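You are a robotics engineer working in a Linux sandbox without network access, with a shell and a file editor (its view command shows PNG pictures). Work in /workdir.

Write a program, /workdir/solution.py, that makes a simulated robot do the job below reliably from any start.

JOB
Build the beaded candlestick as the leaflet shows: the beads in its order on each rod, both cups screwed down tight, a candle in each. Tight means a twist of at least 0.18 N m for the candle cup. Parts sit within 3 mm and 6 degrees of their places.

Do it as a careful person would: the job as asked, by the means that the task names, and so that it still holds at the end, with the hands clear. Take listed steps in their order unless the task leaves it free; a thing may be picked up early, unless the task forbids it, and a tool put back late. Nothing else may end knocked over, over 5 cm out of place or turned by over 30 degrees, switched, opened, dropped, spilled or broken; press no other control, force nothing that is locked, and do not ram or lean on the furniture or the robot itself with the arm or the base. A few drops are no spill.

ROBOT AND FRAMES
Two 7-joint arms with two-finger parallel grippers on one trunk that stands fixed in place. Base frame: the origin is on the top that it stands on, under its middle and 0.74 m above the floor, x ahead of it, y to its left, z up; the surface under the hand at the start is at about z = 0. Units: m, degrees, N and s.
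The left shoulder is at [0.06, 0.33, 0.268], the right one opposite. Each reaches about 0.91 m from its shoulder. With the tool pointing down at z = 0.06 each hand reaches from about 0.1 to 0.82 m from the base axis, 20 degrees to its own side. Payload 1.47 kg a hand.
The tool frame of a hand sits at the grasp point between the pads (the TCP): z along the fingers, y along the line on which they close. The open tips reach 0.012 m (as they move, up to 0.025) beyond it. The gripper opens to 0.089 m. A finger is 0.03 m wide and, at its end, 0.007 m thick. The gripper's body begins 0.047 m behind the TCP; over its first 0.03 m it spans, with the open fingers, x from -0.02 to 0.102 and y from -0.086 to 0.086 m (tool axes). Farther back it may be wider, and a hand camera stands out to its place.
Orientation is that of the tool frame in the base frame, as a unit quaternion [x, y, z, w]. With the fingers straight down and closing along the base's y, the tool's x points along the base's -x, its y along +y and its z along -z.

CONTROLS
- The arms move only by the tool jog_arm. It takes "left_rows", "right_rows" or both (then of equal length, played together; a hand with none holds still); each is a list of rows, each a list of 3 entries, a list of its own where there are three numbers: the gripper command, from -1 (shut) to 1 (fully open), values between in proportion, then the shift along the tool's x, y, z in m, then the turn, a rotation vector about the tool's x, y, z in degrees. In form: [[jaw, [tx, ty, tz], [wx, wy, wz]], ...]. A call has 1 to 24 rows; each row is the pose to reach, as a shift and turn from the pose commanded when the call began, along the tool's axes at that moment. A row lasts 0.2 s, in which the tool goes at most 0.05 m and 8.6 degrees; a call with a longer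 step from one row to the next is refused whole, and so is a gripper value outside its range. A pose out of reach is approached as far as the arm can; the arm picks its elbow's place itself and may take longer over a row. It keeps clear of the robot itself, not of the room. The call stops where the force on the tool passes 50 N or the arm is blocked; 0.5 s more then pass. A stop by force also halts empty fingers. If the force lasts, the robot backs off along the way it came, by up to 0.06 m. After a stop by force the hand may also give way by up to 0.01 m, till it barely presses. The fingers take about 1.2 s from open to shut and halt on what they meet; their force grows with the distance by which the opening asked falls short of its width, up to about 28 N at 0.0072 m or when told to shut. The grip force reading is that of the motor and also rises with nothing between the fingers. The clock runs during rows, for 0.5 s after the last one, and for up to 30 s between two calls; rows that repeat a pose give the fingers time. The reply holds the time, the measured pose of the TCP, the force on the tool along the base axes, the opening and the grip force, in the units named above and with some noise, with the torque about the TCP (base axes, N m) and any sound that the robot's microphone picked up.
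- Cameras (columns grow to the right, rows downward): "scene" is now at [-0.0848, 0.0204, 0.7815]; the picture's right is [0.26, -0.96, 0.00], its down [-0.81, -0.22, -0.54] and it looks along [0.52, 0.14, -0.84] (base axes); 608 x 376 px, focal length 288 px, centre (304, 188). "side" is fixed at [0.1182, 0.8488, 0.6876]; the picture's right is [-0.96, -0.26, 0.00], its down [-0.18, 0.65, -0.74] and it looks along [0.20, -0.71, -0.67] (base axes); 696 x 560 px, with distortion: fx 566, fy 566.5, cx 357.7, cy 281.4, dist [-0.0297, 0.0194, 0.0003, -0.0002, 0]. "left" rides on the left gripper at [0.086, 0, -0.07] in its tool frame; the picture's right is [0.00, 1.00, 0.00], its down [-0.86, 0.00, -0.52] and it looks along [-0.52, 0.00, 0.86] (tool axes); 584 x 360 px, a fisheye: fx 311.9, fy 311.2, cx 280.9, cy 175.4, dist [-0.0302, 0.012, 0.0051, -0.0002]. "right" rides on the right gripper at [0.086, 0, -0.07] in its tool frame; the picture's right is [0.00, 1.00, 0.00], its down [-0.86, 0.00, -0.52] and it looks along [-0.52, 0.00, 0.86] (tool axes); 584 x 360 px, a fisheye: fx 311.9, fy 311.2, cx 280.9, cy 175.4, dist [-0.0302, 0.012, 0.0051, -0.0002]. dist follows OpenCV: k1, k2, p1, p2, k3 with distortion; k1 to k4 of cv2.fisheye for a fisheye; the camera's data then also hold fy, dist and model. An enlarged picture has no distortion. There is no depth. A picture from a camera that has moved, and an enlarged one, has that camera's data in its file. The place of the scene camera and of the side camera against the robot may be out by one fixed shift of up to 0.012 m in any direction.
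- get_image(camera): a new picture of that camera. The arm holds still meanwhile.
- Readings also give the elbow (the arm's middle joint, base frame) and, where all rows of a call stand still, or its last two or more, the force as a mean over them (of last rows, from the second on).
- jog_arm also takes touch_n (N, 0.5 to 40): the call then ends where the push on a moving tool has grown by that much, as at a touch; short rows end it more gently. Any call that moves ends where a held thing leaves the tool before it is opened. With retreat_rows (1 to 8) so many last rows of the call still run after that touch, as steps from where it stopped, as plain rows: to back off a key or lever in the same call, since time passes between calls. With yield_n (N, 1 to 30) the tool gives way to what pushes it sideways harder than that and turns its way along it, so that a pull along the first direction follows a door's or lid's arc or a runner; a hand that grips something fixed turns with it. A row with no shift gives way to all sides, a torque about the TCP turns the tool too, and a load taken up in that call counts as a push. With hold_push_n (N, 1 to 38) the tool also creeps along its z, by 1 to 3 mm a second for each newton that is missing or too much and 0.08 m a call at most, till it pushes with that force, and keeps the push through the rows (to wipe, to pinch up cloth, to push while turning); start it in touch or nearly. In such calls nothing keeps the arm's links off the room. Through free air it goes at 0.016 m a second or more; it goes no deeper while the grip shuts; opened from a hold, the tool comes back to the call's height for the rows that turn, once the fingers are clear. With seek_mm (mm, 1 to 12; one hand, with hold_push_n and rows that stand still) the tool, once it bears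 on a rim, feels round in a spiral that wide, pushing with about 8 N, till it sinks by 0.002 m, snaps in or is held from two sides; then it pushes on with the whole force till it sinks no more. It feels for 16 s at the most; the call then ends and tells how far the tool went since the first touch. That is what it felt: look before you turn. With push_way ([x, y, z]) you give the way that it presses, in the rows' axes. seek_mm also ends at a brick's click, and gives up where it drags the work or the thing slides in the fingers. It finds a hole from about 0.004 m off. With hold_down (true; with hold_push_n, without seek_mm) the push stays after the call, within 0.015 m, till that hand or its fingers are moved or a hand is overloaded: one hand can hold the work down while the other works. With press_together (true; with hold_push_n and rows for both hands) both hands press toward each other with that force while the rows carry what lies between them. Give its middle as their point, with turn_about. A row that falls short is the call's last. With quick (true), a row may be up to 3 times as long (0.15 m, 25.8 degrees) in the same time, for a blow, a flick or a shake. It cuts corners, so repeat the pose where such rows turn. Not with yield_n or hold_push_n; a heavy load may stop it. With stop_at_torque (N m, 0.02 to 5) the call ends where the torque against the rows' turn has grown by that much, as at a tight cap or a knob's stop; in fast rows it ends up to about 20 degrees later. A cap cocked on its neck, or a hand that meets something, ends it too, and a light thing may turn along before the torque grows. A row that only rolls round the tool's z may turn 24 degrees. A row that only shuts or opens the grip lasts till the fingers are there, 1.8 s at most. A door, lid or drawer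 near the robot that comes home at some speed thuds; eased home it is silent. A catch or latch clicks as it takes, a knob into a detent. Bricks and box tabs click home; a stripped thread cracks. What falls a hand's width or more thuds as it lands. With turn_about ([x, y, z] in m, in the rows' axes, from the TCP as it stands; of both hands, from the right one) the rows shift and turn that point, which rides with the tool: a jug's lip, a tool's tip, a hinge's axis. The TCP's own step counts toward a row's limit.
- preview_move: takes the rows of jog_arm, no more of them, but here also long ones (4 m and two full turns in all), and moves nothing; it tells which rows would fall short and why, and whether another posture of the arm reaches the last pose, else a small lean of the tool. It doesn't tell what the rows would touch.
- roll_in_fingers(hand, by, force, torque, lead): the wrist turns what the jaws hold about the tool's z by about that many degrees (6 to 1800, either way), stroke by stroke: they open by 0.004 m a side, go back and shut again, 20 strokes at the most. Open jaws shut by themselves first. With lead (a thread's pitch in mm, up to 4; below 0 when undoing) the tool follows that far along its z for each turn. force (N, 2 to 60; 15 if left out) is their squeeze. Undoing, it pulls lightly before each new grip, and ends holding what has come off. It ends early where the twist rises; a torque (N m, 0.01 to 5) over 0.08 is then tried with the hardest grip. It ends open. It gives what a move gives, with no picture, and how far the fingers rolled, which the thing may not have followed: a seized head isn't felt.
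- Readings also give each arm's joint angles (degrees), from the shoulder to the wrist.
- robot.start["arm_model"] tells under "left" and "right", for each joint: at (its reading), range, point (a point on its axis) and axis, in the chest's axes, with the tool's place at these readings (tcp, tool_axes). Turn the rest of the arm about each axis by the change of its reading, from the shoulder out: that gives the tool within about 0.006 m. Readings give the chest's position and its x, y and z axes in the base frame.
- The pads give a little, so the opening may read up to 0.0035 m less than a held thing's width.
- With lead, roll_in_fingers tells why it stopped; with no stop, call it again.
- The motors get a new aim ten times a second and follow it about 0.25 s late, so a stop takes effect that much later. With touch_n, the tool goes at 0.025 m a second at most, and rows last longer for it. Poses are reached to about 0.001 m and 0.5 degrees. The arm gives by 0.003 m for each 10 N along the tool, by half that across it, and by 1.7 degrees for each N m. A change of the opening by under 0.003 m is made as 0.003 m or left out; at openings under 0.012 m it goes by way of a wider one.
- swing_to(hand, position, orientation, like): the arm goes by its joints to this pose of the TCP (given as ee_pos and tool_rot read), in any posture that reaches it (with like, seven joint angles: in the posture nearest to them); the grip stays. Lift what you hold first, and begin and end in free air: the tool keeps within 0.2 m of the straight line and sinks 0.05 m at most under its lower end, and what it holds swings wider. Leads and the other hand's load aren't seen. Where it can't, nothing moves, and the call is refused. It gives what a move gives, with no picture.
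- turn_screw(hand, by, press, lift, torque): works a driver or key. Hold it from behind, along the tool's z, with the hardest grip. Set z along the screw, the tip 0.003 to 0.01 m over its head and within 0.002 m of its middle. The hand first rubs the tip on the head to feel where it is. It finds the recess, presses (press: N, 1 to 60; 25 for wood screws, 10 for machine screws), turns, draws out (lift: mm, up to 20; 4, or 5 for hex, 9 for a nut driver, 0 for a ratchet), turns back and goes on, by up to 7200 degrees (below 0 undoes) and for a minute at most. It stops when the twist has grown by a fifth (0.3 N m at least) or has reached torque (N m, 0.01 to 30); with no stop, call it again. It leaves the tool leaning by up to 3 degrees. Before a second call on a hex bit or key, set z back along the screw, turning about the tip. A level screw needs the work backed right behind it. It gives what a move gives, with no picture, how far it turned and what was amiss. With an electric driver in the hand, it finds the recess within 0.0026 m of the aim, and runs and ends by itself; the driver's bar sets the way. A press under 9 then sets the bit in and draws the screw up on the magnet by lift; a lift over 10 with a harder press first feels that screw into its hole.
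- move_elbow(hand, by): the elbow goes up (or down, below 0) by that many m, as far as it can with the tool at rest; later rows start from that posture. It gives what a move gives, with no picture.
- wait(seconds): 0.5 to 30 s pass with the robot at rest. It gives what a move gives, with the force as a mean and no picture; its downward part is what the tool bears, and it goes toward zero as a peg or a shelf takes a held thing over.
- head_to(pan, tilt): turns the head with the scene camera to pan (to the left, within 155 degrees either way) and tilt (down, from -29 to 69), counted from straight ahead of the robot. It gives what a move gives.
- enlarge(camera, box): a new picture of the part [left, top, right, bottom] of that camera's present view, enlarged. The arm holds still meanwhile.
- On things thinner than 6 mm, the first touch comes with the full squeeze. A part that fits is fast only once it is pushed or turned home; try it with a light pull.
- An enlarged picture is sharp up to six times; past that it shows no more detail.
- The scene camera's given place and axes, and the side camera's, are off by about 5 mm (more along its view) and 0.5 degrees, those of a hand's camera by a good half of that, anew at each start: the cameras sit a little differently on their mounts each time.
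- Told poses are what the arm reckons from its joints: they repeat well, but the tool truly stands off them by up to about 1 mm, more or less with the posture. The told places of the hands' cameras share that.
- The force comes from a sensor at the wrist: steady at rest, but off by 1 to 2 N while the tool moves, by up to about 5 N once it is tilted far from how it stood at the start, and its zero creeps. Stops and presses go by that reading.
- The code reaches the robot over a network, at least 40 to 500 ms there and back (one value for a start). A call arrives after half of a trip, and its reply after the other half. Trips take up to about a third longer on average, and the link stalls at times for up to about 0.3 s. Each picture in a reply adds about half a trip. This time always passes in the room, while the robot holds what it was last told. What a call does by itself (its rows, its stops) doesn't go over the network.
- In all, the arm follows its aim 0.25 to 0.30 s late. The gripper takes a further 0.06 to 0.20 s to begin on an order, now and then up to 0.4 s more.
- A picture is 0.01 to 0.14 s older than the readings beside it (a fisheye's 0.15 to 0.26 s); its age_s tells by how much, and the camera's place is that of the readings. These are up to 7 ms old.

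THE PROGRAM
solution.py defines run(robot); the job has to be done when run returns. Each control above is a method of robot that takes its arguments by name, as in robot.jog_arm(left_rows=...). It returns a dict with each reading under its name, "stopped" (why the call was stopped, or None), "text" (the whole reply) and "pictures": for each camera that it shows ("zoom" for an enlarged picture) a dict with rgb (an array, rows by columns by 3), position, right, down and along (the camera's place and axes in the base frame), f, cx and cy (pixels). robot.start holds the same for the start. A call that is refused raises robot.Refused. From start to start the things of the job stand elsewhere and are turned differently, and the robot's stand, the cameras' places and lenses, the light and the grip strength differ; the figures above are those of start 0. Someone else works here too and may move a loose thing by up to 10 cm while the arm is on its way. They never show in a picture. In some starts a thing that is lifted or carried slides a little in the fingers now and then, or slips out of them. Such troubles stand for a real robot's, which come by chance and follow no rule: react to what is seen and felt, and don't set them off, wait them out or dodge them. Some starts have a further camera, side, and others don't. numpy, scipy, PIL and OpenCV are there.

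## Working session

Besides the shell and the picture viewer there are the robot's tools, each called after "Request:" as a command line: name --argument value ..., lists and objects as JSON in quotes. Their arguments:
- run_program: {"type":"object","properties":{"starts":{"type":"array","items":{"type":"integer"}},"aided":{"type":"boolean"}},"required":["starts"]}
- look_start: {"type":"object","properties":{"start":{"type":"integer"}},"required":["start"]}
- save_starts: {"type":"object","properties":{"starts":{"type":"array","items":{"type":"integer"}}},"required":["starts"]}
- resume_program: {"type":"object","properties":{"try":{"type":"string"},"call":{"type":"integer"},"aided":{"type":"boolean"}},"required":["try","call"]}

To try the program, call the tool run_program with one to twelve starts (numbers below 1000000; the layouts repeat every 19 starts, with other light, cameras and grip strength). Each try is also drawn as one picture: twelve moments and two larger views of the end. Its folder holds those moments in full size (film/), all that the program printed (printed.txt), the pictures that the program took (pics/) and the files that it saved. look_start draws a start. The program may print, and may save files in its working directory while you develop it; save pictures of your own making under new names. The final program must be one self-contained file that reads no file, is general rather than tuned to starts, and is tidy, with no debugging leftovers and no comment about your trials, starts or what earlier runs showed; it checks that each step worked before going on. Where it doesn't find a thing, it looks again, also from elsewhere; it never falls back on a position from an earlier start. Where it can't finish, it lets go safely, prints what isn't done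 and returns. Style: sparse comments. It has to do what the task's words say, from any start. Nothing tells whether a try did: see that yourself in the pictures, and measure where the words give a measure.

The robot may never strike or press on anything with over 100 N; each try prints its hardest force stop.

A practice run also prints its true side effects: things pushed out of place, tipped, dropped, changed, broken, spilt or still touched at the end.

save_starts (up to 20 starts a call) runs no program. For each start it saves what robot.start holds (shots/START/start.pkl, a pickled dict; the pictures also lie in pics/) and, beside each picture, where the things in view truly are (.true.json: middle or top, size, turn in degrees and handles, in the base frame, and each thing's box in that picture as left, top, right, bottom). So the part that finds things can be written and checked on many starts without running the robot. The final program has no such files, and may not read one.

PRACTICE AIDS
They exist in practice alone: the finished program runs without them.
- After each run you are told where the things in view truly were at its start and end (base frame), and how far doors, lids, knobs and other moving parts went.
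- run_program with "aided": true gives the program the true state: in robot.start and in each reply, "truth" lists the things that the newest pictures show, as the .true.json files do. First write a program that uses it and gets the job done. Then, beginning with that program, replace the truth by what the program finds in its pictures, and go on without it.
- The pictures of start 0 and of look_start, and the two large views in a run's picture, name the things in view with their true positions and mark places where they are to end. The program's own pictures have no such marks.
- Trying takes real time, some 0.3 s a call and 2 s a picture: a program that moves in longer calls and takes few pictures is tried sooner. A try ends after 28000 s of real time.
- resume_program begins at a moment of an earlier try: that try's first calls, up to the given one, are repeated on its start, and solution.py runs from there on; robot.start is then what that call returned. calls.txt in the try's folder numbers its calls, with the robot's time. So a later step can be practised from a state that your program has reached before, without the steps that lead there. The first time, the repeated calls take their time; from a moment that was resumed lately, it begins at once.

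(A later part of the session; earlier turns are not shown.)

View /workdir/view/s0.png

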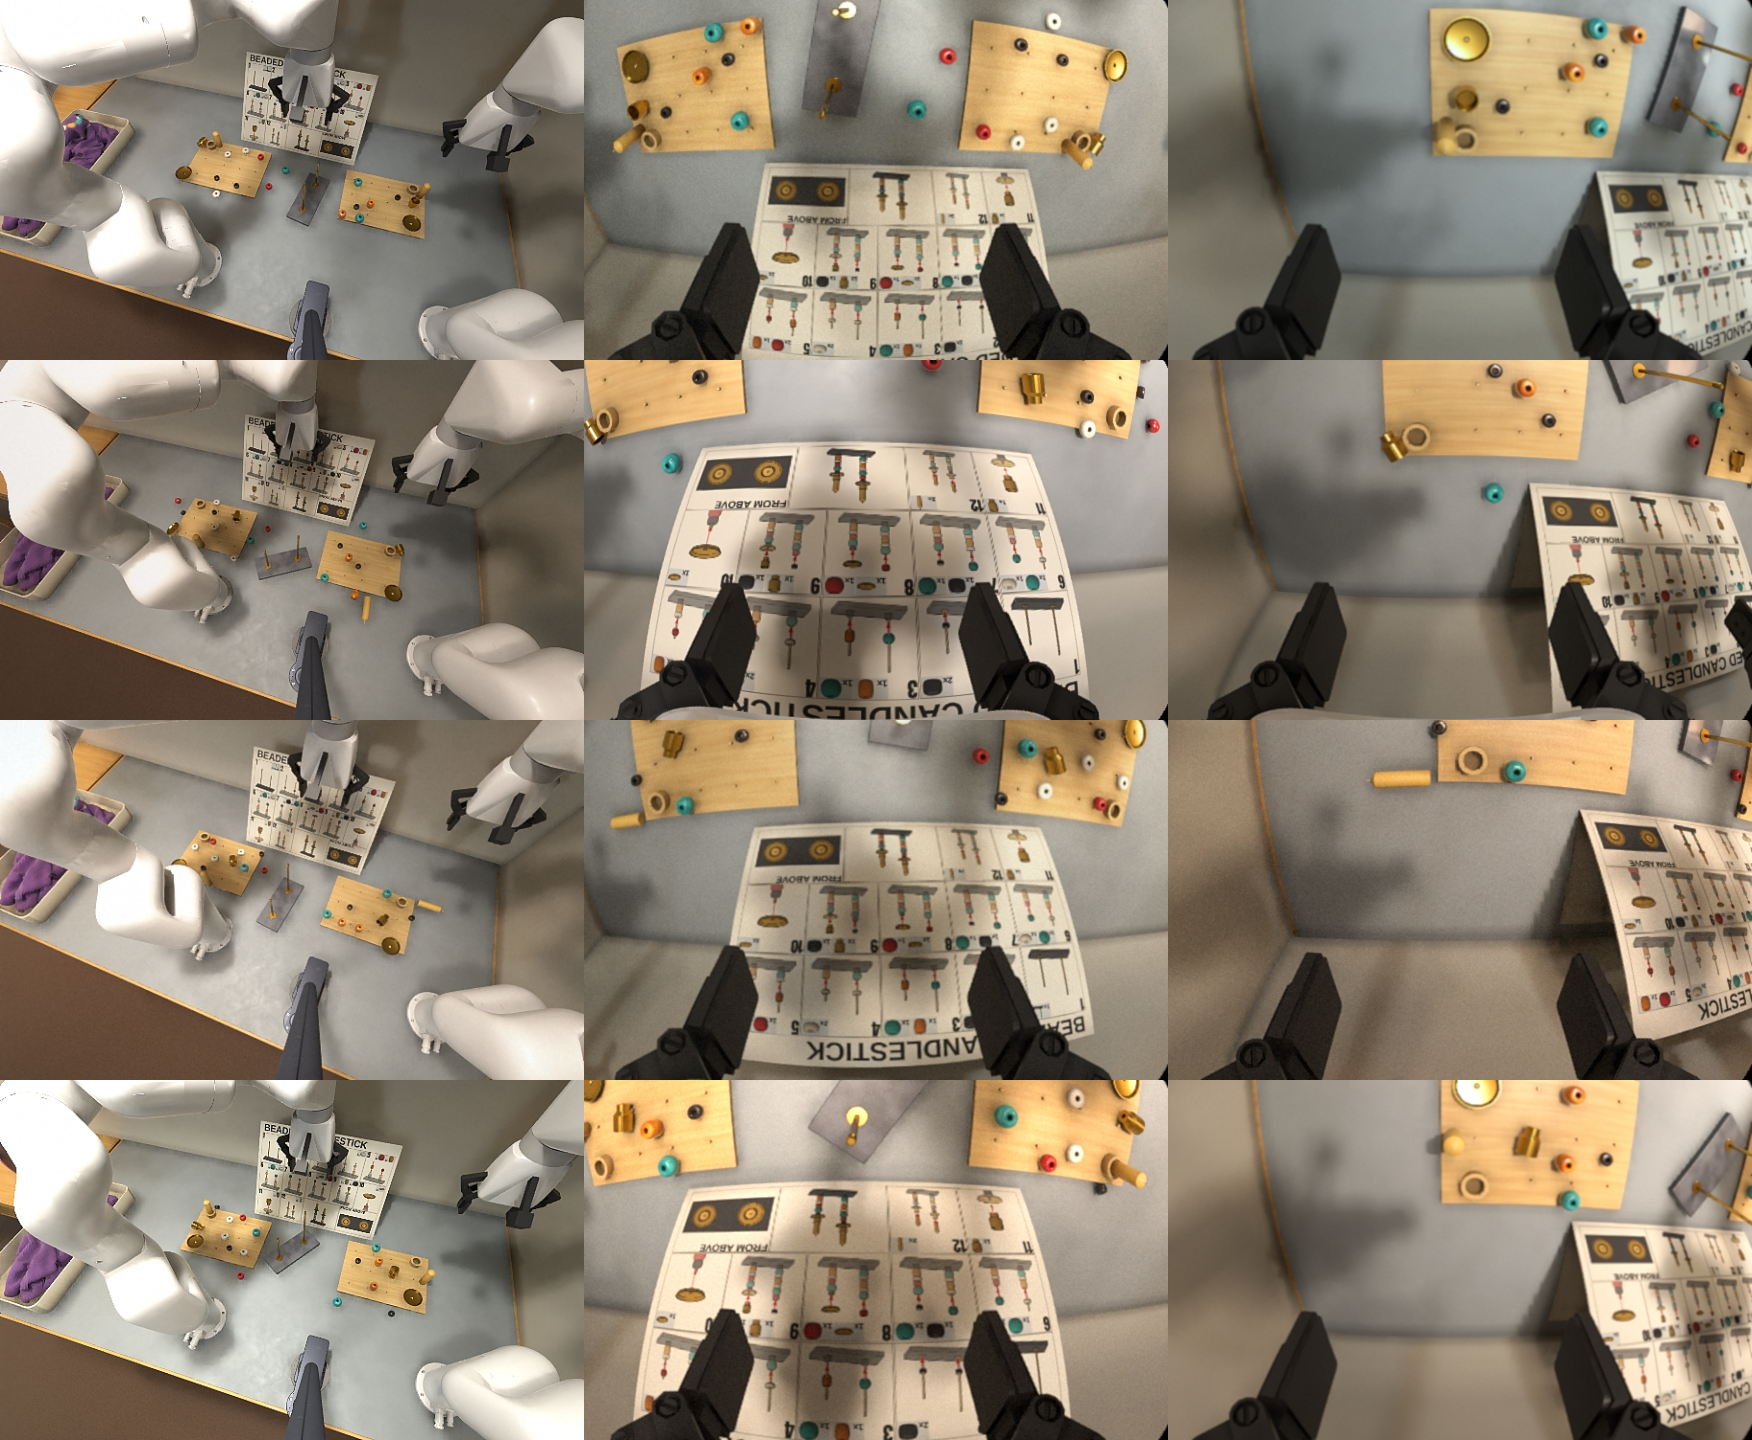

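View /workdir/view/s4.png

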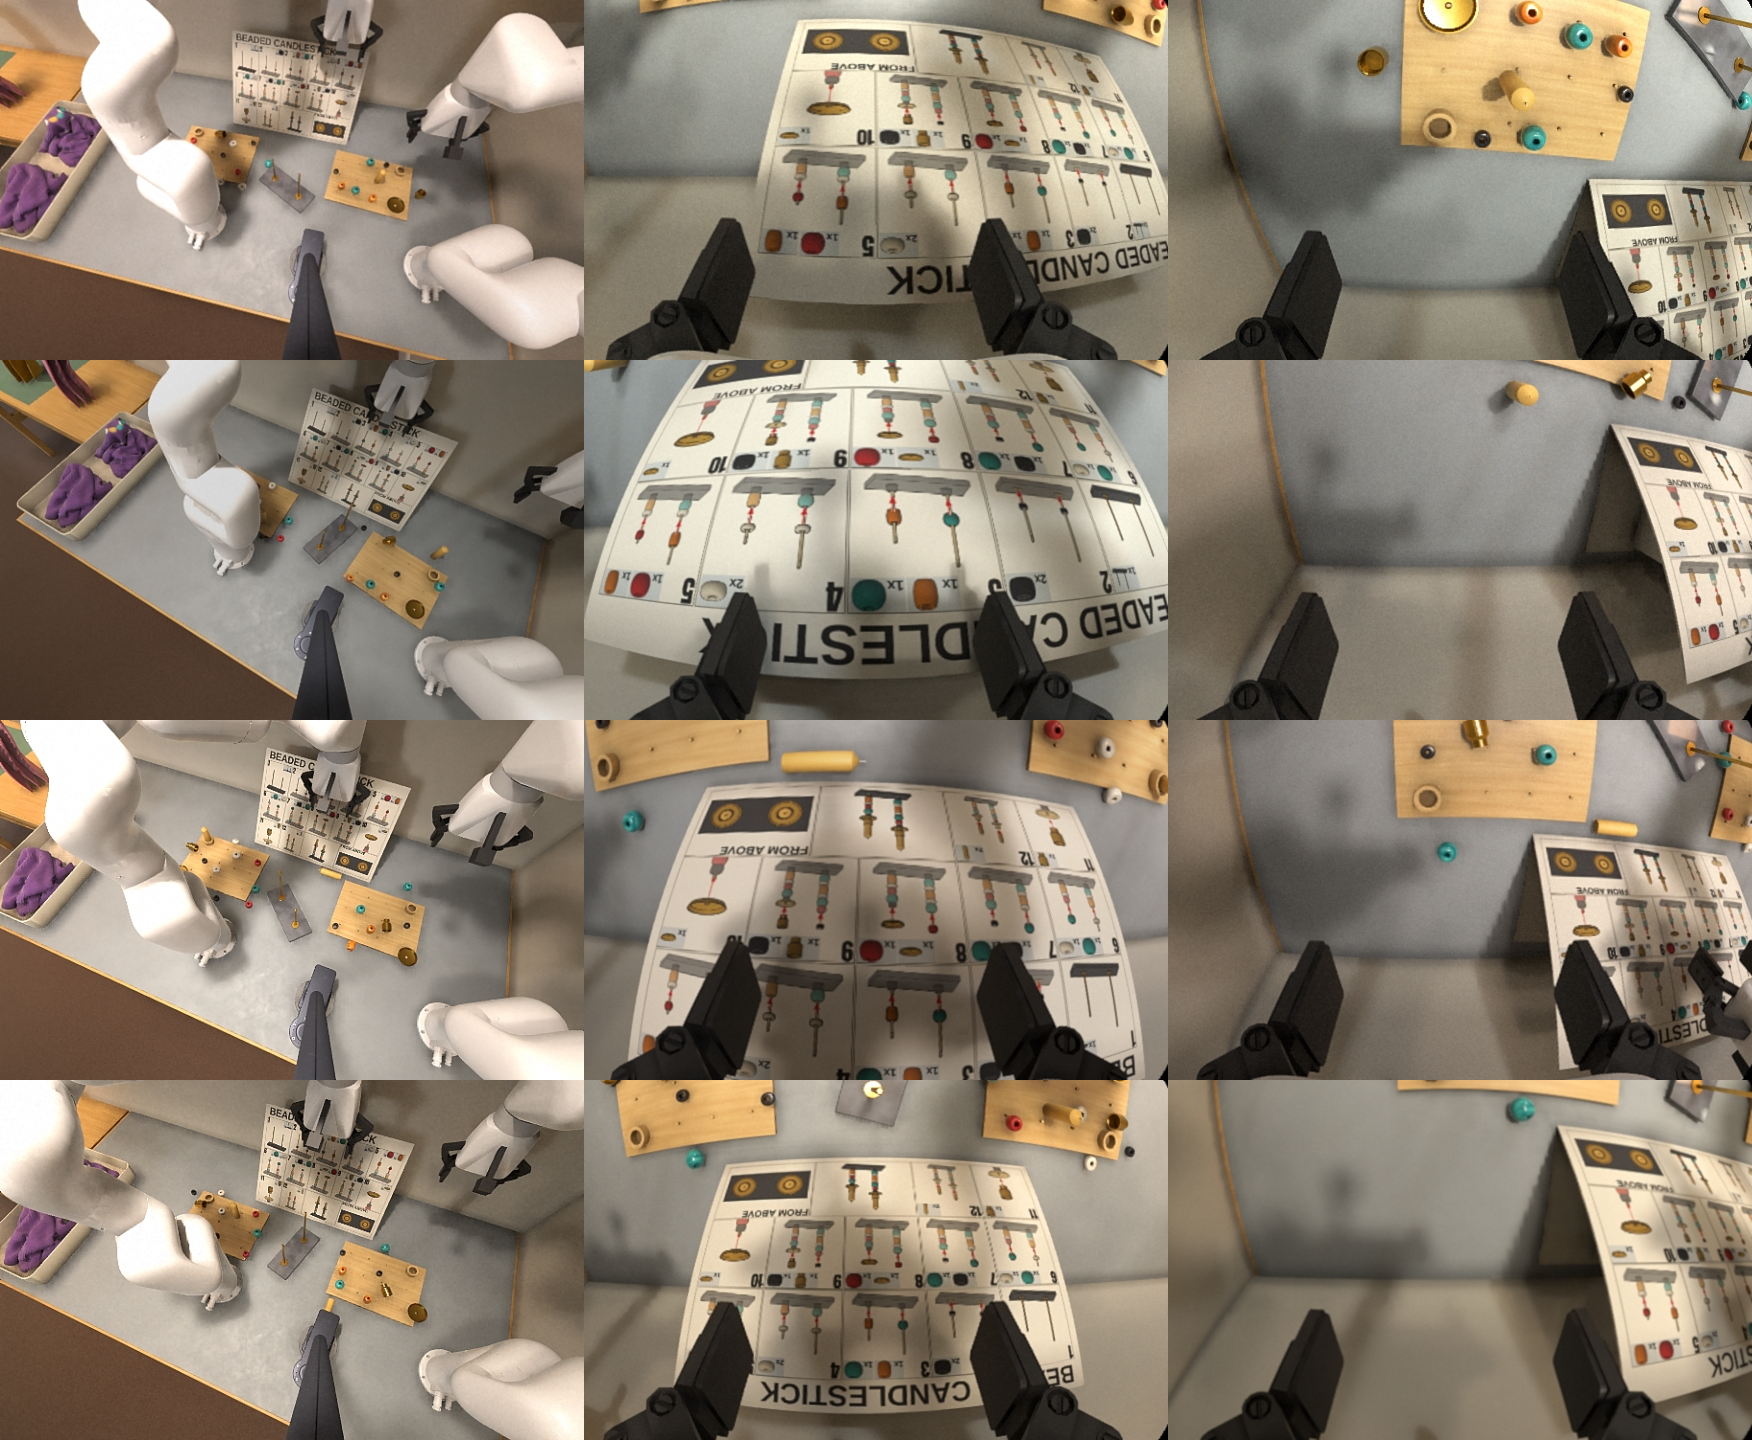

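```bash
cd /workdir; cat > dev/truth.py <<'E'
import json,glob,sys
def truth(s):
    T={}
    for f in glob.glob(f'/workdir/shots/{s}/pics/*.true.json'):
        for t in json.load(open(f))['things']:
            T[(t['name'],tuple(t['centre']))]=t
    return [T[k] for k in sorted(T)]
if __name__=='__main__':
    for s in sys.argv[1:]:
        print('---',s)
        for t in truth(s):
            print(t['name'],t['centre'],t['size'],t['yaw'],t['tilt'],t['foot_top_z'],{k:v for k,v in t.items() if k not in('name','centre','size','yaw','tilt','foot_top_z','box')} or '')
E
python3 dev/truth.py 0 1 2 ; python3 dev/truth.py $(seq 0 18) | grep -v bead | grep -v dish
```

```text
--- 0
barrel bead [0.308, -0.03, 0.023] [0.024, 0.023, 0.028] -108.0 0 [0.009, 0.037] 
barrel bead [0.367, -0.11, 0.023] [0.024, 0.023, 0.028] 93.0 0 [0.009, 0.037] 
beeswax candle [0.471, 0.442, 0.047] [0.021, 0.021, 0.075] -79.0 0 [0.009, 0.084] 
candlestick base [0.345, 0.081, 0.086] [0.18, 0.075, 0.172] -11.0 0 [0.0, 0.172] 
disc bead [0.282, 0.374, 0.006] [0.026, 0.025, 0.012] -123.0 0 [0.0, 0.012] 
disc bead [0.437, 0.396, 0.015] [0.026, 0.025, 0.012] 20.0 0 [0.009, 0.021] 
disc bead [0.47, 0.341, 0.015] [0.026, 0.025, 0.012] 117.0 0 [0.009, 0.021] 
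drip dish [0.324, 0.508, 0.014] [0.055, 0.055, 0.01] -54.0 0 [0.009, 0.019] 
round bead [0.31, -0.084, 0.021] [0.028, 0.027, 0.024] 176.0 0 [0.009, 0.033] 
round bead [0.428, 0.182, 0.012] [0.028, 0.027, 0.024] 80.0 0 [0.0, 0.024] 
round bead [0.438, -0.062, 0.021] [0.028, 0.027, 0.024] 83.0 0 [0.009, 0.033] 
small bead [0.352, 0.218, 0.01] [0.023, 0.022, 0.019] 21.0 0 [0.0, 0.019] 
small bead [0.455, 0.28, 0.019] [0.023, 0.022, 0.019] -90.0 0 [0.009, 0.028] 
spacer bead [0.324, 0.32, 0.015] [0.019, 0.018, 0.012] 2.0 0 [0.009, 0.021] 
spacer bead [0.335, 0.394, 0.015] [0.019, 0.018, 0.012] -90.0 0 [0.009, 0.021] 
spacer bead [0.418, -0.193, 0.015] [0.019, 0.018, 0.012] -84.0 0 [0.009, 0.021] 
--- 1
barrel bead [0.18, -0.099, 0.011] [0.024, 0.023, 0.028] -100.0 86 [-0.006, 0.029] 
barrel bead [0.295, -0.057, 0.023] [0.024, 0.023, 0.028] -90.0 0 [0.009, 0.037] 
beeswax candle [0.205, 0.437, 0.047] [0.021, 0.021, 0.075] 4.0 0 [0.009, 0.084] 
candlestick base [0.222, 0.148, 0.086] [0.18, 0.075, 0.172] 121.0 0 [0.0, 0.172] 
disc bead [0.192, 0.312, 0.011] [0.026, 0.025, 0.012] 157.0 39 [-0.004, 0.026] 
disc bead [0.283, 0.424, 0.015] [0.026, 0.025, 0.012] 57.0 0 [0.009, 0.021] 
disc bead [0.387, 0.464, 0.015] [0.026, 0.025, 0.012] 115.0 0 [0.009, 0.021] 
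drip dish [0.237, 0.566, 0.011] [0.055, 0.055, 0.01] -74.0 27 [-0.008, 0.031] 
round bead [0.205, 0.004, 0.021] [0.028, 0.027, 0.024] 123.0 0 [0.009, 0.033] 
round bead [0.271, 0.282, 0.012] [0.028, 0.027, 0.024] 87.0 0 [0.0, 0.024] 
round bead [0.441, -0.087, 0.012] [0.028, 0.027, 0.024] 167.0 180 [0.0, 0.024] 
small bead [0.334, 0.241, 0.01] [0.023, 0.022, 0.019] -79.0 0 [0.0, 0.019] 
small bead [0.357, 0.614, 0.011] [0.023, 0.022, 0.019] -172.0 99 [-0.006, 0.028] 
spacer bead [0.312, 0.569, 0.009] [0.019, 0.018, 0.012] 31.0 39 [-0.003, 0.022] 
spacer bead [0.336, -0.022, 0.015] [0.019, 0.018, 0.012] 140.0 0 [0.009, 0.021] 
spacer bead [0.344, 0.454, 0.015] [0.019, 0.018, 0.012] -114.0 0 [0.009, 0.021] 
--- 2
barrel bead [0.224, -0.029, 0.023] [0.024, 0.023, 0.028] 53.0 0 [0.009, 0.037] 
barrel bead [0.225, -0.083, 0.023] [0.024, 0.023, 0.028] 12.0 0 [0.009, 0.037] 
beeswax candle [0.202, 0.415, 0.047] [0.021, 0.021, 0.075] -85.0 0 [0.009, 0.084] 
candlestick base [0.222, 0.17, 0.086] [0.18, 0.075, 0.172] 172.0 0 [0.0, 0.172] 
disc bead [0.296, 0.443, 0.015] [0.026, 0.025, 0.012] -126.0 0 [0.009, 0.021] 
disc bead [0.312, 0.53, 0.015] [0.026, 0.025, 0.012] -149.0 0 [0.009, 0.021] 
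disc bead [0.351, 0.371, 0.015] [0.026, 0.025, 0.012] 167.0 0 [0.009, 0.021] 
drip dish [0.224, 0.541, 0.014] [0.055, 0.055, 0.01] -57.0 0 [0.009, 0.019] 
round bead [0.235, 0.02, 0.021] [0.028, 0.027, 0.024] 176.0 0 [0.009, 0.033] 
round bead [0.295, 0.33, 0.021] [0.028, 0.027, 0.024] -90.0 0 [0.009, 0.033] 
round bead [0.372, -0.137, 0.021] [0.028, 0.027, 0.024] 43.0 0 [0.009, 0.033] 
small bead [0.316, 0.268, 0.01] [0.023, 0.022, 0.019] -40.0 0 [0.0, 0.019] 
small bead [0.355, 0.482, 0.019] [0.023, 0.022, 0.019] 8.0 0 [0.009, 0.028] 
spacer bead [0.247, 0.462, 0.015] [0.019, 0.018, 0.012] -17.0 0 [0.009, 0.021] 
spacer bead [0.321, -0.228, 0.015] [0.019, 0.018, 0.012] -155.0 0 [0.009, 0.021] 
spacer bead [0.371, 0.302, 0.015] [0.019, 0.018, 0.012] 96.0 0 [0.009, 0.021] 
--- 0
beeswax candle [0.471, 0.442, 0.047] [0.021, 0.021, 0.075] -79.0 0 [0.009, 0.084] 
candlestick base [0.345, 0.081, 0.086] [0.18, 0.075, 0.172] -11.0 0 [0.0, 0.172] 
--- 1
beeswax candle [0.205, 0.437, 0.047] [0.021, 0.021, 0.075] 4.0 0 [0.009, 0.084] 
candlestick base [0.222, 0.148, 0.086] [0.18, 0.075, 0.172] 121.0 0 [0.0, 0.172] 
--- 2
beeswax candle [0.202, 0.415, 0.047] [0.021, 0.021, 0.075] -85.0 0 [0.009, 0.084] 
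candlestick base [0.222, 0.17, 0.086] [0.18, 0.075, 0.172] 172.0 0 [0.0, 0.172] 
--- 3
beeswax candle [0.411, 0.468, 0.047] [0.021, 0.021, 0.075] -90.0 0 [0.009, 0.084] 
candlestick base [0.347, 0.151, 0.086] [0.18, 0.075, 0.172] 145.0 0 [0.0, 0.172] 
--- 4
beeswax candle [0.162, 0.443, 0.01] [0.021, 0.021, 0.075] -94.0 90 [-0.002, 0.023] 
candlestick base [0.217, 0.111, 0.086] [0.18, 0.075, 0.172] 62.0 0 [0.0, 0.172] 
--- 5
beeswax candle [0.192, 0.302, 0.047] [0.021, 0.021, 0.075] -26.0 0 [0.009, 0.084] 
candlestick base [0.245, 0.08, 0.086] [0.18, 0.075, 0.172] 161.0 0 [0.0, 0.172] 
--- 6
beeswax candle [0.361, 0.518, 0.047] [0.021, 0.021, 0.075] -90.0 0 [0.009, 0.084] 
candlestick base [0.216, 0.16, 0.086] [0.18, 0.075, 0.172] -134.0 0 [0.0, 0.172] 
--- 7
beeswax candle [0.287, 0.397, 0.047] [0.021, 0.021, 0.075] 152.0 0 [0.009, 0.084] 
candlestick base [0.237, 0.167, 0.086] [0.18, 0.075, 0.172] 165.0 0 [0.0, 0.172] 
--- 8
beeswax candle [0.37, 0.439, 0.047] [0.021, 0.021, 0.075] -160.0 0 [0.009, 0.084] 
candlestick base [0.395, 0.154, 0.086] [0.18, 0.075, 0.172] -173.0 0 [0.0, 0.172] 
--- 9
beeswax candle [0.338, 0.556, 0.011] [0.021, 0.021, 0.075] -179.0 90 [-0.004, 0.025] 
candlestick base [0.271, 0.11, 0.086] [0.18, 0.075, 0.172] -104.0 0 [0.0, 0.172] 
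--- 10
beeswax candle [0.204, 0.344, 0.047] [0.021, 0.021, 0.075] -75.0 0 [0.009, 0.084] 
candlestick base [0.231, 0.085, 0.086] [0.18, 0.075, 0.172] -154.0 0 [0.0, 0.172] 
--- 11
beeswax candle [0.401, 0.5, 0.047] [0.021, 0.021, 0.075] -2.0 0 [0.009, 0.084] 
candlestick base [0.341, 0.145, 0.086] [0.18, 0.075, 0.172] 36.0 0 [0.0, 0.172] 
--- 12
beeswax candle [0.425, 0.381, 0.047] [0.021, 0.021, 0.075] -17.0 0 [0.009, 0.084] 
candlestick base [0.33, 0.14, 0.086] [0.18, 0.075, 0.172] 44.0 0 [0.0, 0.172] 
--- 13
beeswax candle [0.348, 0.461, 0.047] [0.021, 0.021, 0.075] 175.0 0 [0.009, 0.084] 
candlestick base [0.216, 0.163, 0.086] [0.18, 0.075, 0.172] -57.0 0 [0.0, 0.172] 
--- 14
beeswax candle [0.357, 0.55, 0.047] [0.021, 0.021, 0.075] 176.0 0 [0.009, 0.084] 
candlestick base [0.216, 0.155, 0.086] [0.18, 0.075, 0.172] 121.0 0 [0.0, 0.172] 
--- 15
beeswax candle [0.146, 0.386, 0.01] [0.021, 0.021, 0.075] 90.0 90 [-0.004, 0.025] 
candlestick base [0.291, 0.17, 0.086] [0.18, 0.075, 0.172] -9.0 0 [0.0, 0.172] 
--- 16
beeswax candle [0.245, 0.611, 0.011] [0.021, 0.021, 0.075] -180.0 90 [-0.003, 0.024] 
candlestick base [0.182, 0.145, 0.086] [0.18, 0.075, 0.172] 2.0 0 [0.0, 0.172] 
--- 17
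beeswax candle [0.418, 0.411, 0.047] [0.021, 0.021, 0.075] 68.0 0 [0.009, 0.084] 
candlestick base [0.354, 0.16, 0.086] [0.18, 0.075, 0.172] 127.0 0 [0.0, 0.172] 
--- 18
beeswax candle [0.304, 0.556, 0.01] [0.021, 0.021, 0.075] 0.0 90 [-0.002, 0.023] 
candlestick base [0.229, 0.152, 0.086] [0.18, 0.075, 0.172] 153.0 0 [0.0, 0.172] 
```

```bash
cd /workdir; python3 - <<'E'
import sys; sys.path.insert(0,'dev')
from truth import truth
import numpy as np
al=[]
for s in range(19):
    T=truth(s)
    print(s,len(T),[(t['name'].split()[0],t['tilt'],t['centre'][2]) for t in T if t['tilt'] not in (0,)])
    al+=[t['centre'] for t in T]
al=np.array(al); print(al.min(0),al.max(0))
E
```

```text
0 16 []
1 16 [('barrel', 86, 0.011), ('disc', 39, 0.011), ('drip', 27, 0.011), ('round', 180, 0.012), ('small', 99, 0.011), ('spacer', 39, 0.009)]
2 16 []
3 16 [('round', 180, 0.012), ('small', 180, 0.01), ('spacer', 180, 0.006), ('spacer', 42, 0.01)]
4 16 [('beeswax', 90, 0.01), ('disc', 35, 0.01), ('disc', 50, 0.012), ('round', 100, 0.013)]
5 16 [('disc', 41, 0.011), ('round', 2, 0.021), ('spacer', 54, 0.01), ('spacer', 43, 0.01), ('spacer', 180, 0.006)]
6 16 [('barrel', 86, 0.011), ('disc', 40, 0.011), ('round', 180, 0.012), ('spacer', 180, 0.006)]
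7 16 [('disc', 81, 0.012), ('round', 59, 0.014), ('spacer', 180, 0.006)]
8 16 [('disc', 39, 0.011), ('disc', 39, 0.011), ('round', 80, 0.013), ('spacer', 44, 0.01)]
9 16 [('beeswax', 90, 0.011), ('round', 80, 0.013), ('small', 180, 0.01)]
10 16 [('disc', 43, 0.011)]
11 16 [('disc', 81, 0.012)]
12 16 [('disc', 36, 0.011), ('disc', 43, 0.011), ('spacer', 95, 0.009)]
13 16 [('disc', 81, 0.012), ('disc', 40, 0.011), ('round', 100, 0.013), ('round', 80, 0.013), ('spacer', 180, 0.006)]
14 16 [('drip', 25, 0.011), ('round', 80, 0.013), ('small', 99, 0.011), ('spacer', 180, 0.006)]
15 16 [('beeswax', 90, 0.01)]
16 16 [('beeswax', 90, 0.011), ('disc', 47, 0.011), ('round', 180, 0.012)]
17 16 [('disc', 41, 0.011), ('round', 117, 0.014)]
18 16 [('beeswax', 90, 0.01), ('drip', 31, 0.013), ('spacer', 180, 0.006)]
[ 0.109 -0.279  0.006] [0.514 0.614 0.086]
```

Request:
look_start --start 1

```text
t: 0.0
left_ee_pos: [0.4327, 0.1643, 0.2815]
left_tool_rot: [-0.001, 1.0, 0.0, 0.0]
left_contact_force: [0.0, 0.0, 0.0]
left_wrist_torque: [0.0, 0.0, 0.0]
left_gripper_width: 0.0888
left_finger_force: 0.1
left_joint angles: [33.6, -13.7, -8.7, 122.2, -2.2, 71.3, -154.1]
left_elbow: [0.049, 0.3472, 0.5649]
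right_ee_pos: [0.3614, -0.1506, 0.3225]
right_tool_rot: [-0.001, 1.0, 0.0, 0.0]
right_contact_force: [0.0, 0.0, 0.0]
right_wrist_torque: [0.0, 0.0, 0.0]
right_gripper_width: 0.0888
right_finger_force: 0.0
right_joint angles: [33.2, -25.0, -1.9, 125.5, -0.8, 79.5, -148.4]
right_elbow: [-0.003, -0.373, 0.5559]
chest position: [0.0001, -0.0, 0.2679]
chest axes: [[1.0, 0.0004, 0.0], [-0.0004, 1.0, 0.0], [0.0, 0.0, 1.0]]
head pan, tilt: [16.3, 61.4]
pictures: runs/002_start1/pics/000_scene.png, runs/002_start1/pics/000_right.png, runs/002_start1/pics/000_left.png, runs/002_start1/pics/000_side.png
```

View /workdir/shots/1/pics/000_side.png

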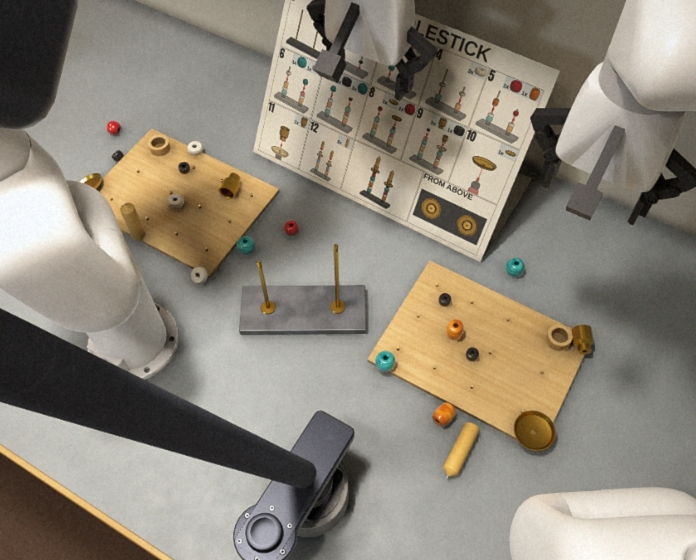

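```bash
cd /workdir; cat > solution.py <<'E'
import numpy as np, pickle
from scipy.spatial.transform import Rotation as Rot
def run(robot):
    r=robot.jog_arm(left_rows=[[1,[0.02*i,0.04*i,0],[0,0,0]] for i in range(1,6)])
    print(r['text'])
    print(list(r.keys()), list(r['pictures']))
    r=robot.head_to(pan=10,tilt=45)
    r=robot.get_image(camera='scene')
    r=robot.enlarge(camera='scene',box=[200,80,400,240])
    print(r['text'])
    print({k:(v if k!='rgb' else v.shape) for k,v in r['pictures']['zoom'].items()})
    r=robot.enlarge(camera='side',box=[40,80,290,350])
    r=robot.enlarge(camera='left',box=[300,80,400,150])
    print(r['text'])
    print({k:(v if k!='rgb' else v.shape) for k,v in r['pictures']['zoom'].items()})
    r=robot.enlarge(camera='left',box=[0,0,584,360])
    print({k:(v if k!='rgb' else v.shape) for k,v in r['pictures']['zoom'].items()})
    r=robot.enlarge(camera='left',box=[200,100,260,160])
    print({k:(v if k!='rgb' else v.shape) for k,v in r['pictures']['zoom'].items()})
    print(r.get('truth'))
E
```

```text
(no output)
```

Request:
run_program --starts '[0]' --aided true

```text
start 0: the program ran to its end; ended at 4 s after 8 calls; force stops 0; side effects: none; picture: runs/003_start0/film.png
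truly, at the start (base frame, m): candlestick base middle [0.345, 0.081, 0.086], turned -11.0 degrees; spacer bead middle [0.335, 0.394, 0.015], turned -90.0 degrees; round bead middle [0.31, -0.084, 0.021], turned 176.0 degrees; disc bead middle [0.282, 0.374, 0.006], turned -123.0 degrees; barrel bead middle [0.308, -0.03, 0.023], turned -108.0 degrees; disc bead middle [0.47, 0.341, 0.015], turned 117.0 degrees; round bead middle [0.438, -0.062, 0.021], turned 83.0 degrees; small bead middle [0.455, 0.28, 0.019], turned -90.0 degrees; spacer bead middle [0.418, -0.193, 0.015], turned -84.0 degrees; drip dish middle [0.324, 0.508, 0.014], turned -54.0 degrees; beeswax candle middle [0.471, 0.442, 0.047], turned -79.0 degrees; spacer bead middle [0.324, 0.32, 0.015], turned 2.0 degrees; barrel bead middle [0.367, -0.11, 0.023], turned 93.0 degrees; disc bead middle [0.437, 0.396, 0.015], turned 20.0 degrees; small bead middle [0.352, 0.218, 0.01], turned 21.0 degrees; round bead middle [0.428, 0.182, 0.012], turned 80.0 degrees
truly, at the end (base frame, m): candlestick base middle [0.345, 0.081, 0.086], turned -11.0 degrees; spacer bead middle [0.335, 0.394, 0.015], turned -90.0 degrees; round bead middle [0.31, -0.084, 0.021], turned 176.0 degrees; disc bead middle [0.282, 0.374, 0.006], turned -123.0 degrees; barrel bead middle [0.308, -0.03, 0.023], turned -108.0 degrees; disc bead middle [0.47, 0.341, 0.015], turned 117.0 degrees; round bead middle [0.438, -0.062, 0.021], turned 83.0 degrees; small bead middle [0.455, 0.28, 0.019], turned -90.0 degrees; spacer bead middle [0.418, -0.193, 0.015], turned -84.0 degrees; drip dish middle [0.324, 0.508, 0.014], turned -54.0 degrees; beeswax candle middle [0.471, 0.442, 0.047], turned -79.0 degrees; spacer bead middle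 [0.324, 0.32, 0.015], turned 2.0 degrees; barrel bead middle [0.367, -0.11, 0.023], turned 93.0 degrees; disc bead middle [0.437, 0.396, 0.015], turned 20.0 degrees; small bead middle [0.352, 0.218, 0.01], turned 21.0 degrees; round bead middle [0.428, 0.182, 0.012], turned 80.0 degrees
89]), 'right': array([-0.001 ,  1.    ,  0.0037]), 'down': array([ 0.8565, -0.0011,  0.516 ]), 'along': array([ 0.516 ,  0.0037, -0.8565]), 'f': 2178.6, 'cx': 661.2, 'cy': 622.3, 'age_s': 0.205, 'rgb': (584, 584, 3)}
[{'name': 'candlestick base', 'centre': [0.345, 0.081, 0.086], 'size': [0.18, 0.075, 0.172], 'yaw': -11.0, 'tilt': 0, 'foot_top_z': [0.0, 0.172]}, {'name': 'spacer bead', 'centre': [0.335, 0.394, 0.015], 'size': [0.019, 0.018, 0.012], 'yaw': -90.0, 'tilt': 0, 'foot_top_z': [0.009, 0.021]}, {'name': 'round bead', 'centre': [0.31, -0.084, 0.021], 'size': [0.028, 0.027, 0.024], 'yaw': 176.0, 'tilt': 0, 'foot_top_z': [0.009, 0.033]}, {'name': 'disc bead', 'centre': [0.282, 0.374, 0.006], 'size': [0.026, 0.025, 0.012], 'yaw': -123.0, 'tilt': 0, 'foot_top_z': [0.0, 0.012]}, {'name': 'barrel bead', 'centre': [0.308, -0.03, 0.023], 'size': [0.024, 0.023, 0.028], 'yaw': -108.0, 'tilt': 0, 'foot_top_z': [0.009, 0.037]}, {'name': 'disc bead', 'centre': [0.47, 0.341, 0.015], 'size': [0.026, 0.025, 0.012], 'yaw': 117.0, 'tilt': 0, 'foot_top_z': [0.009, 0.021]}, {'name': 'round bead', 'centre': [0.438, -0.062, 0.021], 'size': [0.028, 0.027, 0.024], 'yaw': 83.0, 'tilt': 0, 'foot_top_z': [0.009, 0.033]}, {'name': 'small bead', 'centre': [0.455, 0.28, 0.019], 'size': [0.023, 0.022, 0.019], 'yaw': -90.0, 'tilt': 0, 'foot_top_z': [0.009, 0.028]}, {'name': 'spacer bead', 'centre': [0.418, -0.193, 0.015], 'size': [0.019, 0.018, 0.012], 'yaw': -84.0, 'tilt': 0, 'foot_top_z': [0.009, 0.021]}, {'name':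 'drip dish', 'centre': [0.324, 0.508, 0.014], 'size': [0.055, 0.055, 0.01], 'yaw': -54.0, 'tilt': 0, 'foot_top_z': [0.009, 0.019]}, {'name': 'beeswax candle', 'centre': [0.471, 0.442, 0.047], 'size': [0.021, 0.021, 0.075], 'yaw': -79.0, 'tilt': 0, 'foot_top_z': [0.009, 0.084]}, {'name': 'spacer bead', 'centre': [0.324, 0.32, 0.015], 'size': [0.019, 0.018, 0.012], 'yaw': 2.0, 'tilt': 0, 'foot_top_z': [0.009, 0.021]}, {'name': 'barrel bead', 'centre': [0.367, -0.11, 0.023], 'size': [0.024, 0.023, 0.028], 'yaw': 93.0, 'tilt': 0, 'foot_top_z': [0.009, 0.037]}, {'name': 'disc bead', 'centre': [0.437, 0.396, 0.015], 'size': [0.026, 0.025, 0.012], 'yaw': 20.0, 'tilt': 0, 'foot_top_z': [0.009, 0.021]}, {'name': 'small bead', 'centre': [0.352, 0.218, 0.01], 'size': [0.023, 0.022, 0.019], 'yaw': 21.0, 'tilt': 0, 'foot_top_z': [0.0, 0.019]}, {'name': 'round bead', 'centre': [0.428, 0.182, 0.012], 'size': [0.028, 0.027, 0.024], 'yaw': 80.0, 'tilt': 0, 'foot_top_z': [0.0, 0.024]}]
```

```bash
cd /workdir; ls -R runs/003_start0 | head -50; cut -c1-400 runs/003_start0/printed.txt; cat runs/003_start0/calls.txt | cut -c1-300
```

```text
runs/003_start0:
calls.txt
film
film.png
pics
printed.txt
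solution.py

runs/003_start0/film:
00_0s.png
01_0s.png
02_0s.png
03_4s.png
04_4s.png
05_4s.png
06_4s.png
07_4s.png
08_4s.png
09_4s.png
10_4s.png
11_4s.png

runs/003_start0/pics:
000_left.json
000_left.png
000_right.json
000_right.png
000_scene.json
000_scene.png
000_side.json
000_side.png
003_scene.json
003_scene.png
004_zoom.json
004_zoom.png
005_zoom.json
005_zoom.png
006_zoom.json
006_zoom.png
007_zoom.json
007_zoom.png
008_zoom.json
008_zoom.png
t: 2.5
left_ee_pos: [0.2748, 0.3138, 0.3389]
left_tool_rot: [0.0, 1.0, 0.001, -0.002]
left_contact_force: [-0.5, 0.3, 0.0]
left_wrist_torque: [-0.04, -0.07, -0.01]
left_gripper_width: 0.0889
left_finger_force: 0.0
left_joint angles: [37.3, -55.8, -17.5, 138.1, -14.6, 96.5, -154.3]
left_elbow: [-0.1011, 0.4729, 0.4741]
right_ee_pos: [0.3845, -0.2569, 0.3035]
right_tool_rot: [0.0, 1.0, 0.001, 0.0]
right_contact_force: [0.0, -0.1, 0.0]
right_wrist_torque: [0.0, 0.0, 0.0]
right_gripper_width: 0.0889
right_finger_force: 0.1
right_joint angles: [34.4, -30.3, -17.1, 131.2, -8.6, 78.0, -158.7]
right_elbow: [-0.017, -0.4022, 0.5458]
left joints allow a turn about the tool's z of: [110.0, -360.0]
chest position: [0.0001, 0.0001, 0.2681]
chest axes: [[1.0, 0.0, 0.0], [0.0, 1.0, 0.0], [0.0, 0.0, 1.0]]
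head pan, tilt: [15.2, 57.5]
['stopped', 'text', 't', 'left_ee_pos', 'left_tool_rot', 'left_contact_force', 'left_wrist_torque', 'left_gripper_width', 'left_finger_force', 'left_joint angles', 'left_elbow', 'right_ee_pos', 'right_tool_rot', 'right_contact_force', 'right_wrist_torque', 'right_gripper_width', 'right_finger_force', 'right_joint angles', 'right_elbow', "left joints allow a turn about the tool's z of", 'chest posi
2.35 times; it has an f, cx and cy of its own
{'position': array([-0.069 ,  0.016 ,  0.8001]), 'right': array([ 0.1732, -0.9849,  0.    ]), 'down': array([-0.6963, -0.1224, -0.7073]), 'along': array([ 0.6966,  0.1225, -0.7069]), 'f': 676.4, 'cx': 313.4, 'cy': 253.8, 'age_s': 0.104, 'rgb': (376, 608, 3)}
5.25 times; it has an f, cx and cy of its own
{'position': array([0.1883, 0.3146, 0.4089]), 'right': array([-0.001 ,  1.    ,  0.0037]), 'down': array([ 0.8565, -0.0011,  0.516 ]), 'along': array([ 0.516 ,  0.0037, -0.8565]), 'f': 1636.0, 'cx': -101.1, 'cy': 633.9, 'age_s': 0.201, 'rgb': (584, 584, 3)}
{'position': array([0.1883, 0.3146, 0.4089]), 'right': array([-0.001 ,  1.    ,  0.0037]), 'down': array([ 0.8565, -0.0011,  0.516 ]), 'along': array([ 0.516 ,  0.0037, -0.8565]), 'f': 136.1, 'cx': 291.8, 'cy': 291.8, 'age_s': 0.225, 'rgb': (584, 584, 3)}
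{'position': array([0.1883, 0.3146, 0.4089]), 'right': array([-0.001 ,  1.    ,  0.0037]), 'down': array([ 0.8565, -0.0011,  0.516 ]), 'along': array([ 0.516 ,  0.0037, -0.8565]), 'f': 2178.6, 'cx': 661.2, 'cy': 622.3, 'age_s': 0.205, 'rgb': (584, 584, 3)}
[{'name': 'candlestick base', 'centre': [0.345, 0.081, 0.086], 'size': [0.18, 0.075, 0.172], 'yaw': -11.0, 'tilt': 0, 'foot_top_z': [0.0, 0.172]}, {'name': 'spacer bead', 'centre': [0.335, 0.394, 0.015], 'size': [0.019, 0.018, 0.012], 'yaw': -90.0, 'tilt': 0, 'foot_top_z': [0.009, 0.021]}, {'name': 'round bead', 'centre': [0.31, -0.084, 0.021], 'size': [0.028, 0.027, 0.024], 'yaw': 176.0, 'tilt': 
1 2.5 s jog_arm
2 3.7 s head_to
3 3.7 s get_image
4 3.8 s enlarge
5 3.9 s enlarge
6 4.0 s enlarge
7 4.0 s enlarge
8 4.1 s enlarge
```

View /workdir/runs/003_start0/pics/004_zoom.png

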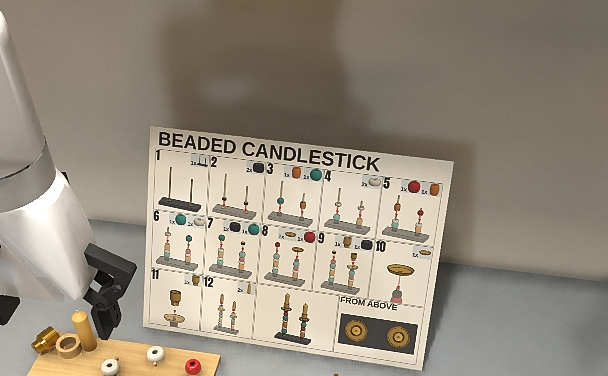

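View /workdir/runs/003_start0/pics/005_zoom.png

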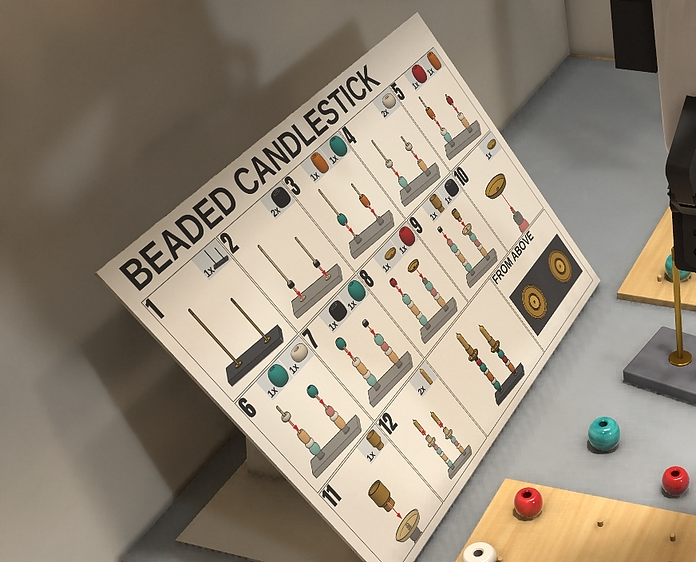

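View /workdir/runs/003_start0/pics/006_zoom.png

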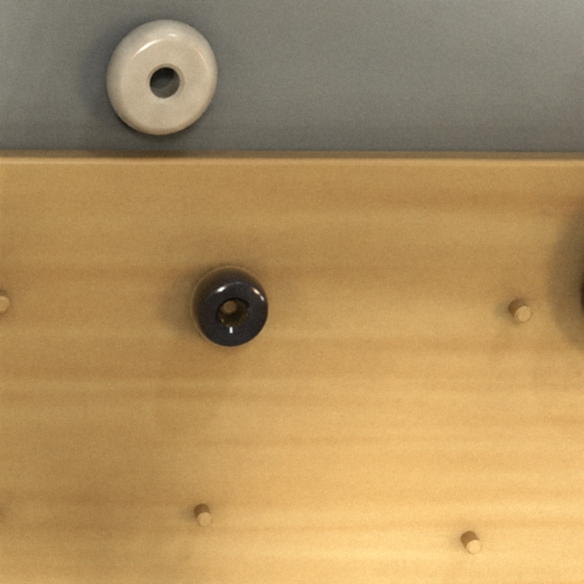

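View /workdir/runs/003_start0/film.png

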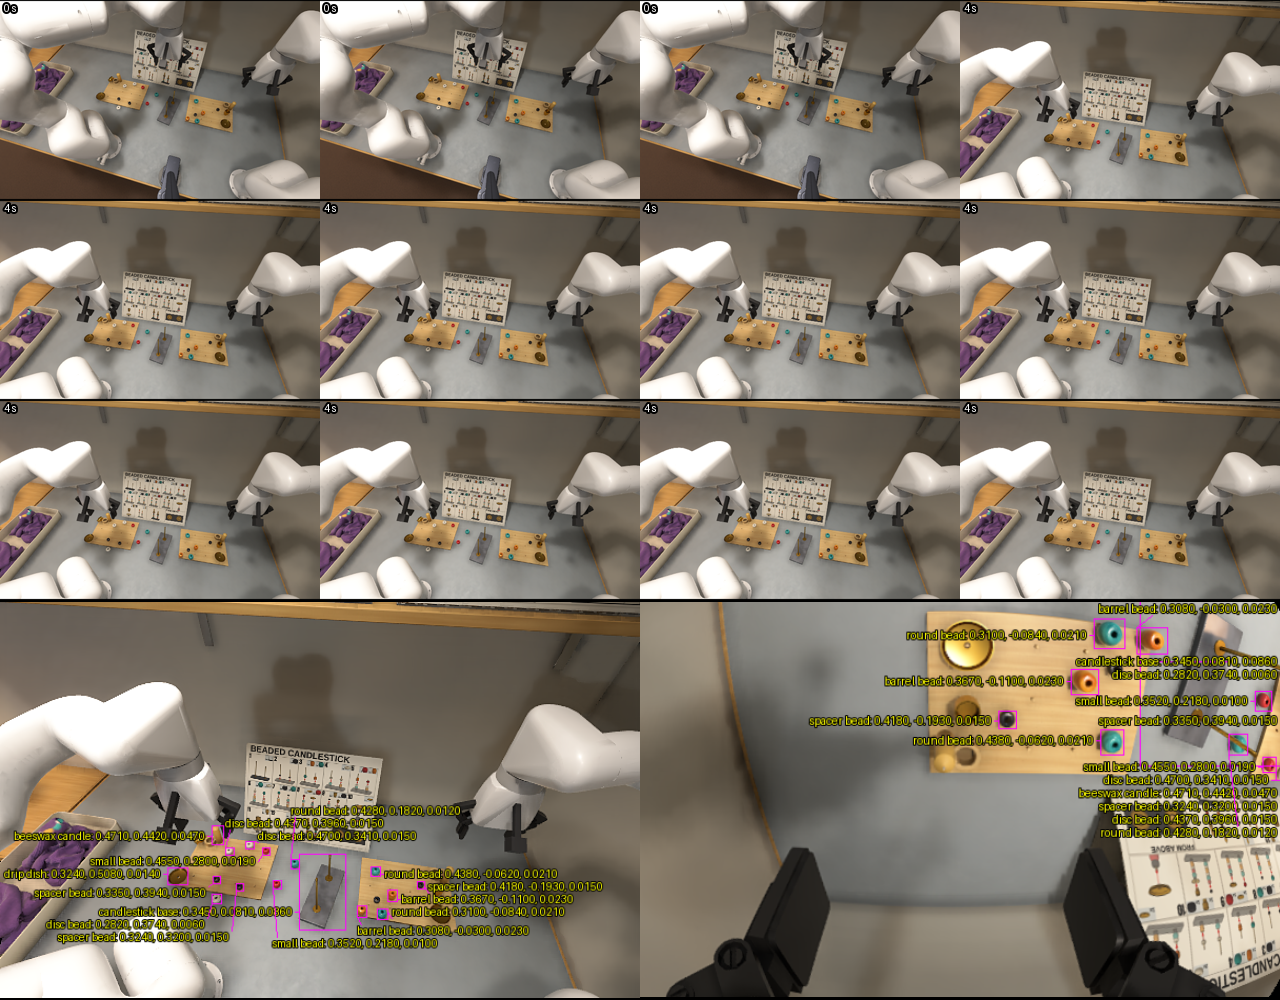

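```bash
cd /workdir; cat > solution.py <<'E'
import numpy as np, pickle
from scipy.spatial.transform import Rotation as Rot
def run(robot):
    r=robot.jog_arm(left_rows=[[1,[0.02*i,0.04*i,0],[0,0,0]] for i in range(1,6)])
    r=robot.head_to(pan=10,tilt=50)
    r=robot.get_image(camera='scene')
    for b in ([230,120,310,170],[290,120,370,170],[230,150,310,200],[290,150,370,200],[230,175,310,225],[290,175,370,225]):
        r=robot.enlarge(camera='scene',box=b)
    r=robot.head_to(pan=0,tilt=20)
    r=robot.get_image(camera='scene')
    r=robot.head_to(pan=60,tilt=40)
    r=robot.get_image(camera='scene')
    r=robot.head_to(pan=-60,tilt=40)
    r=robot.get_image(camera='scene')
    r=robot.enlarge(camera='side',box=[150,350,260,460])
    r=robot.enlarge(camera='side',box=[230,400,340,510])
    r=robot.enlarge(camera='side',box=[290,180,410,300])
    r=robot.enlarge(camera='side',box=[310,120,410,220])
    r=robot.enlarge(camera='right',box=[250,70,340,160])
    r=robot.enlarge(camera='right',box=[250,0,340,90])
E
```

```text
(no output)
```

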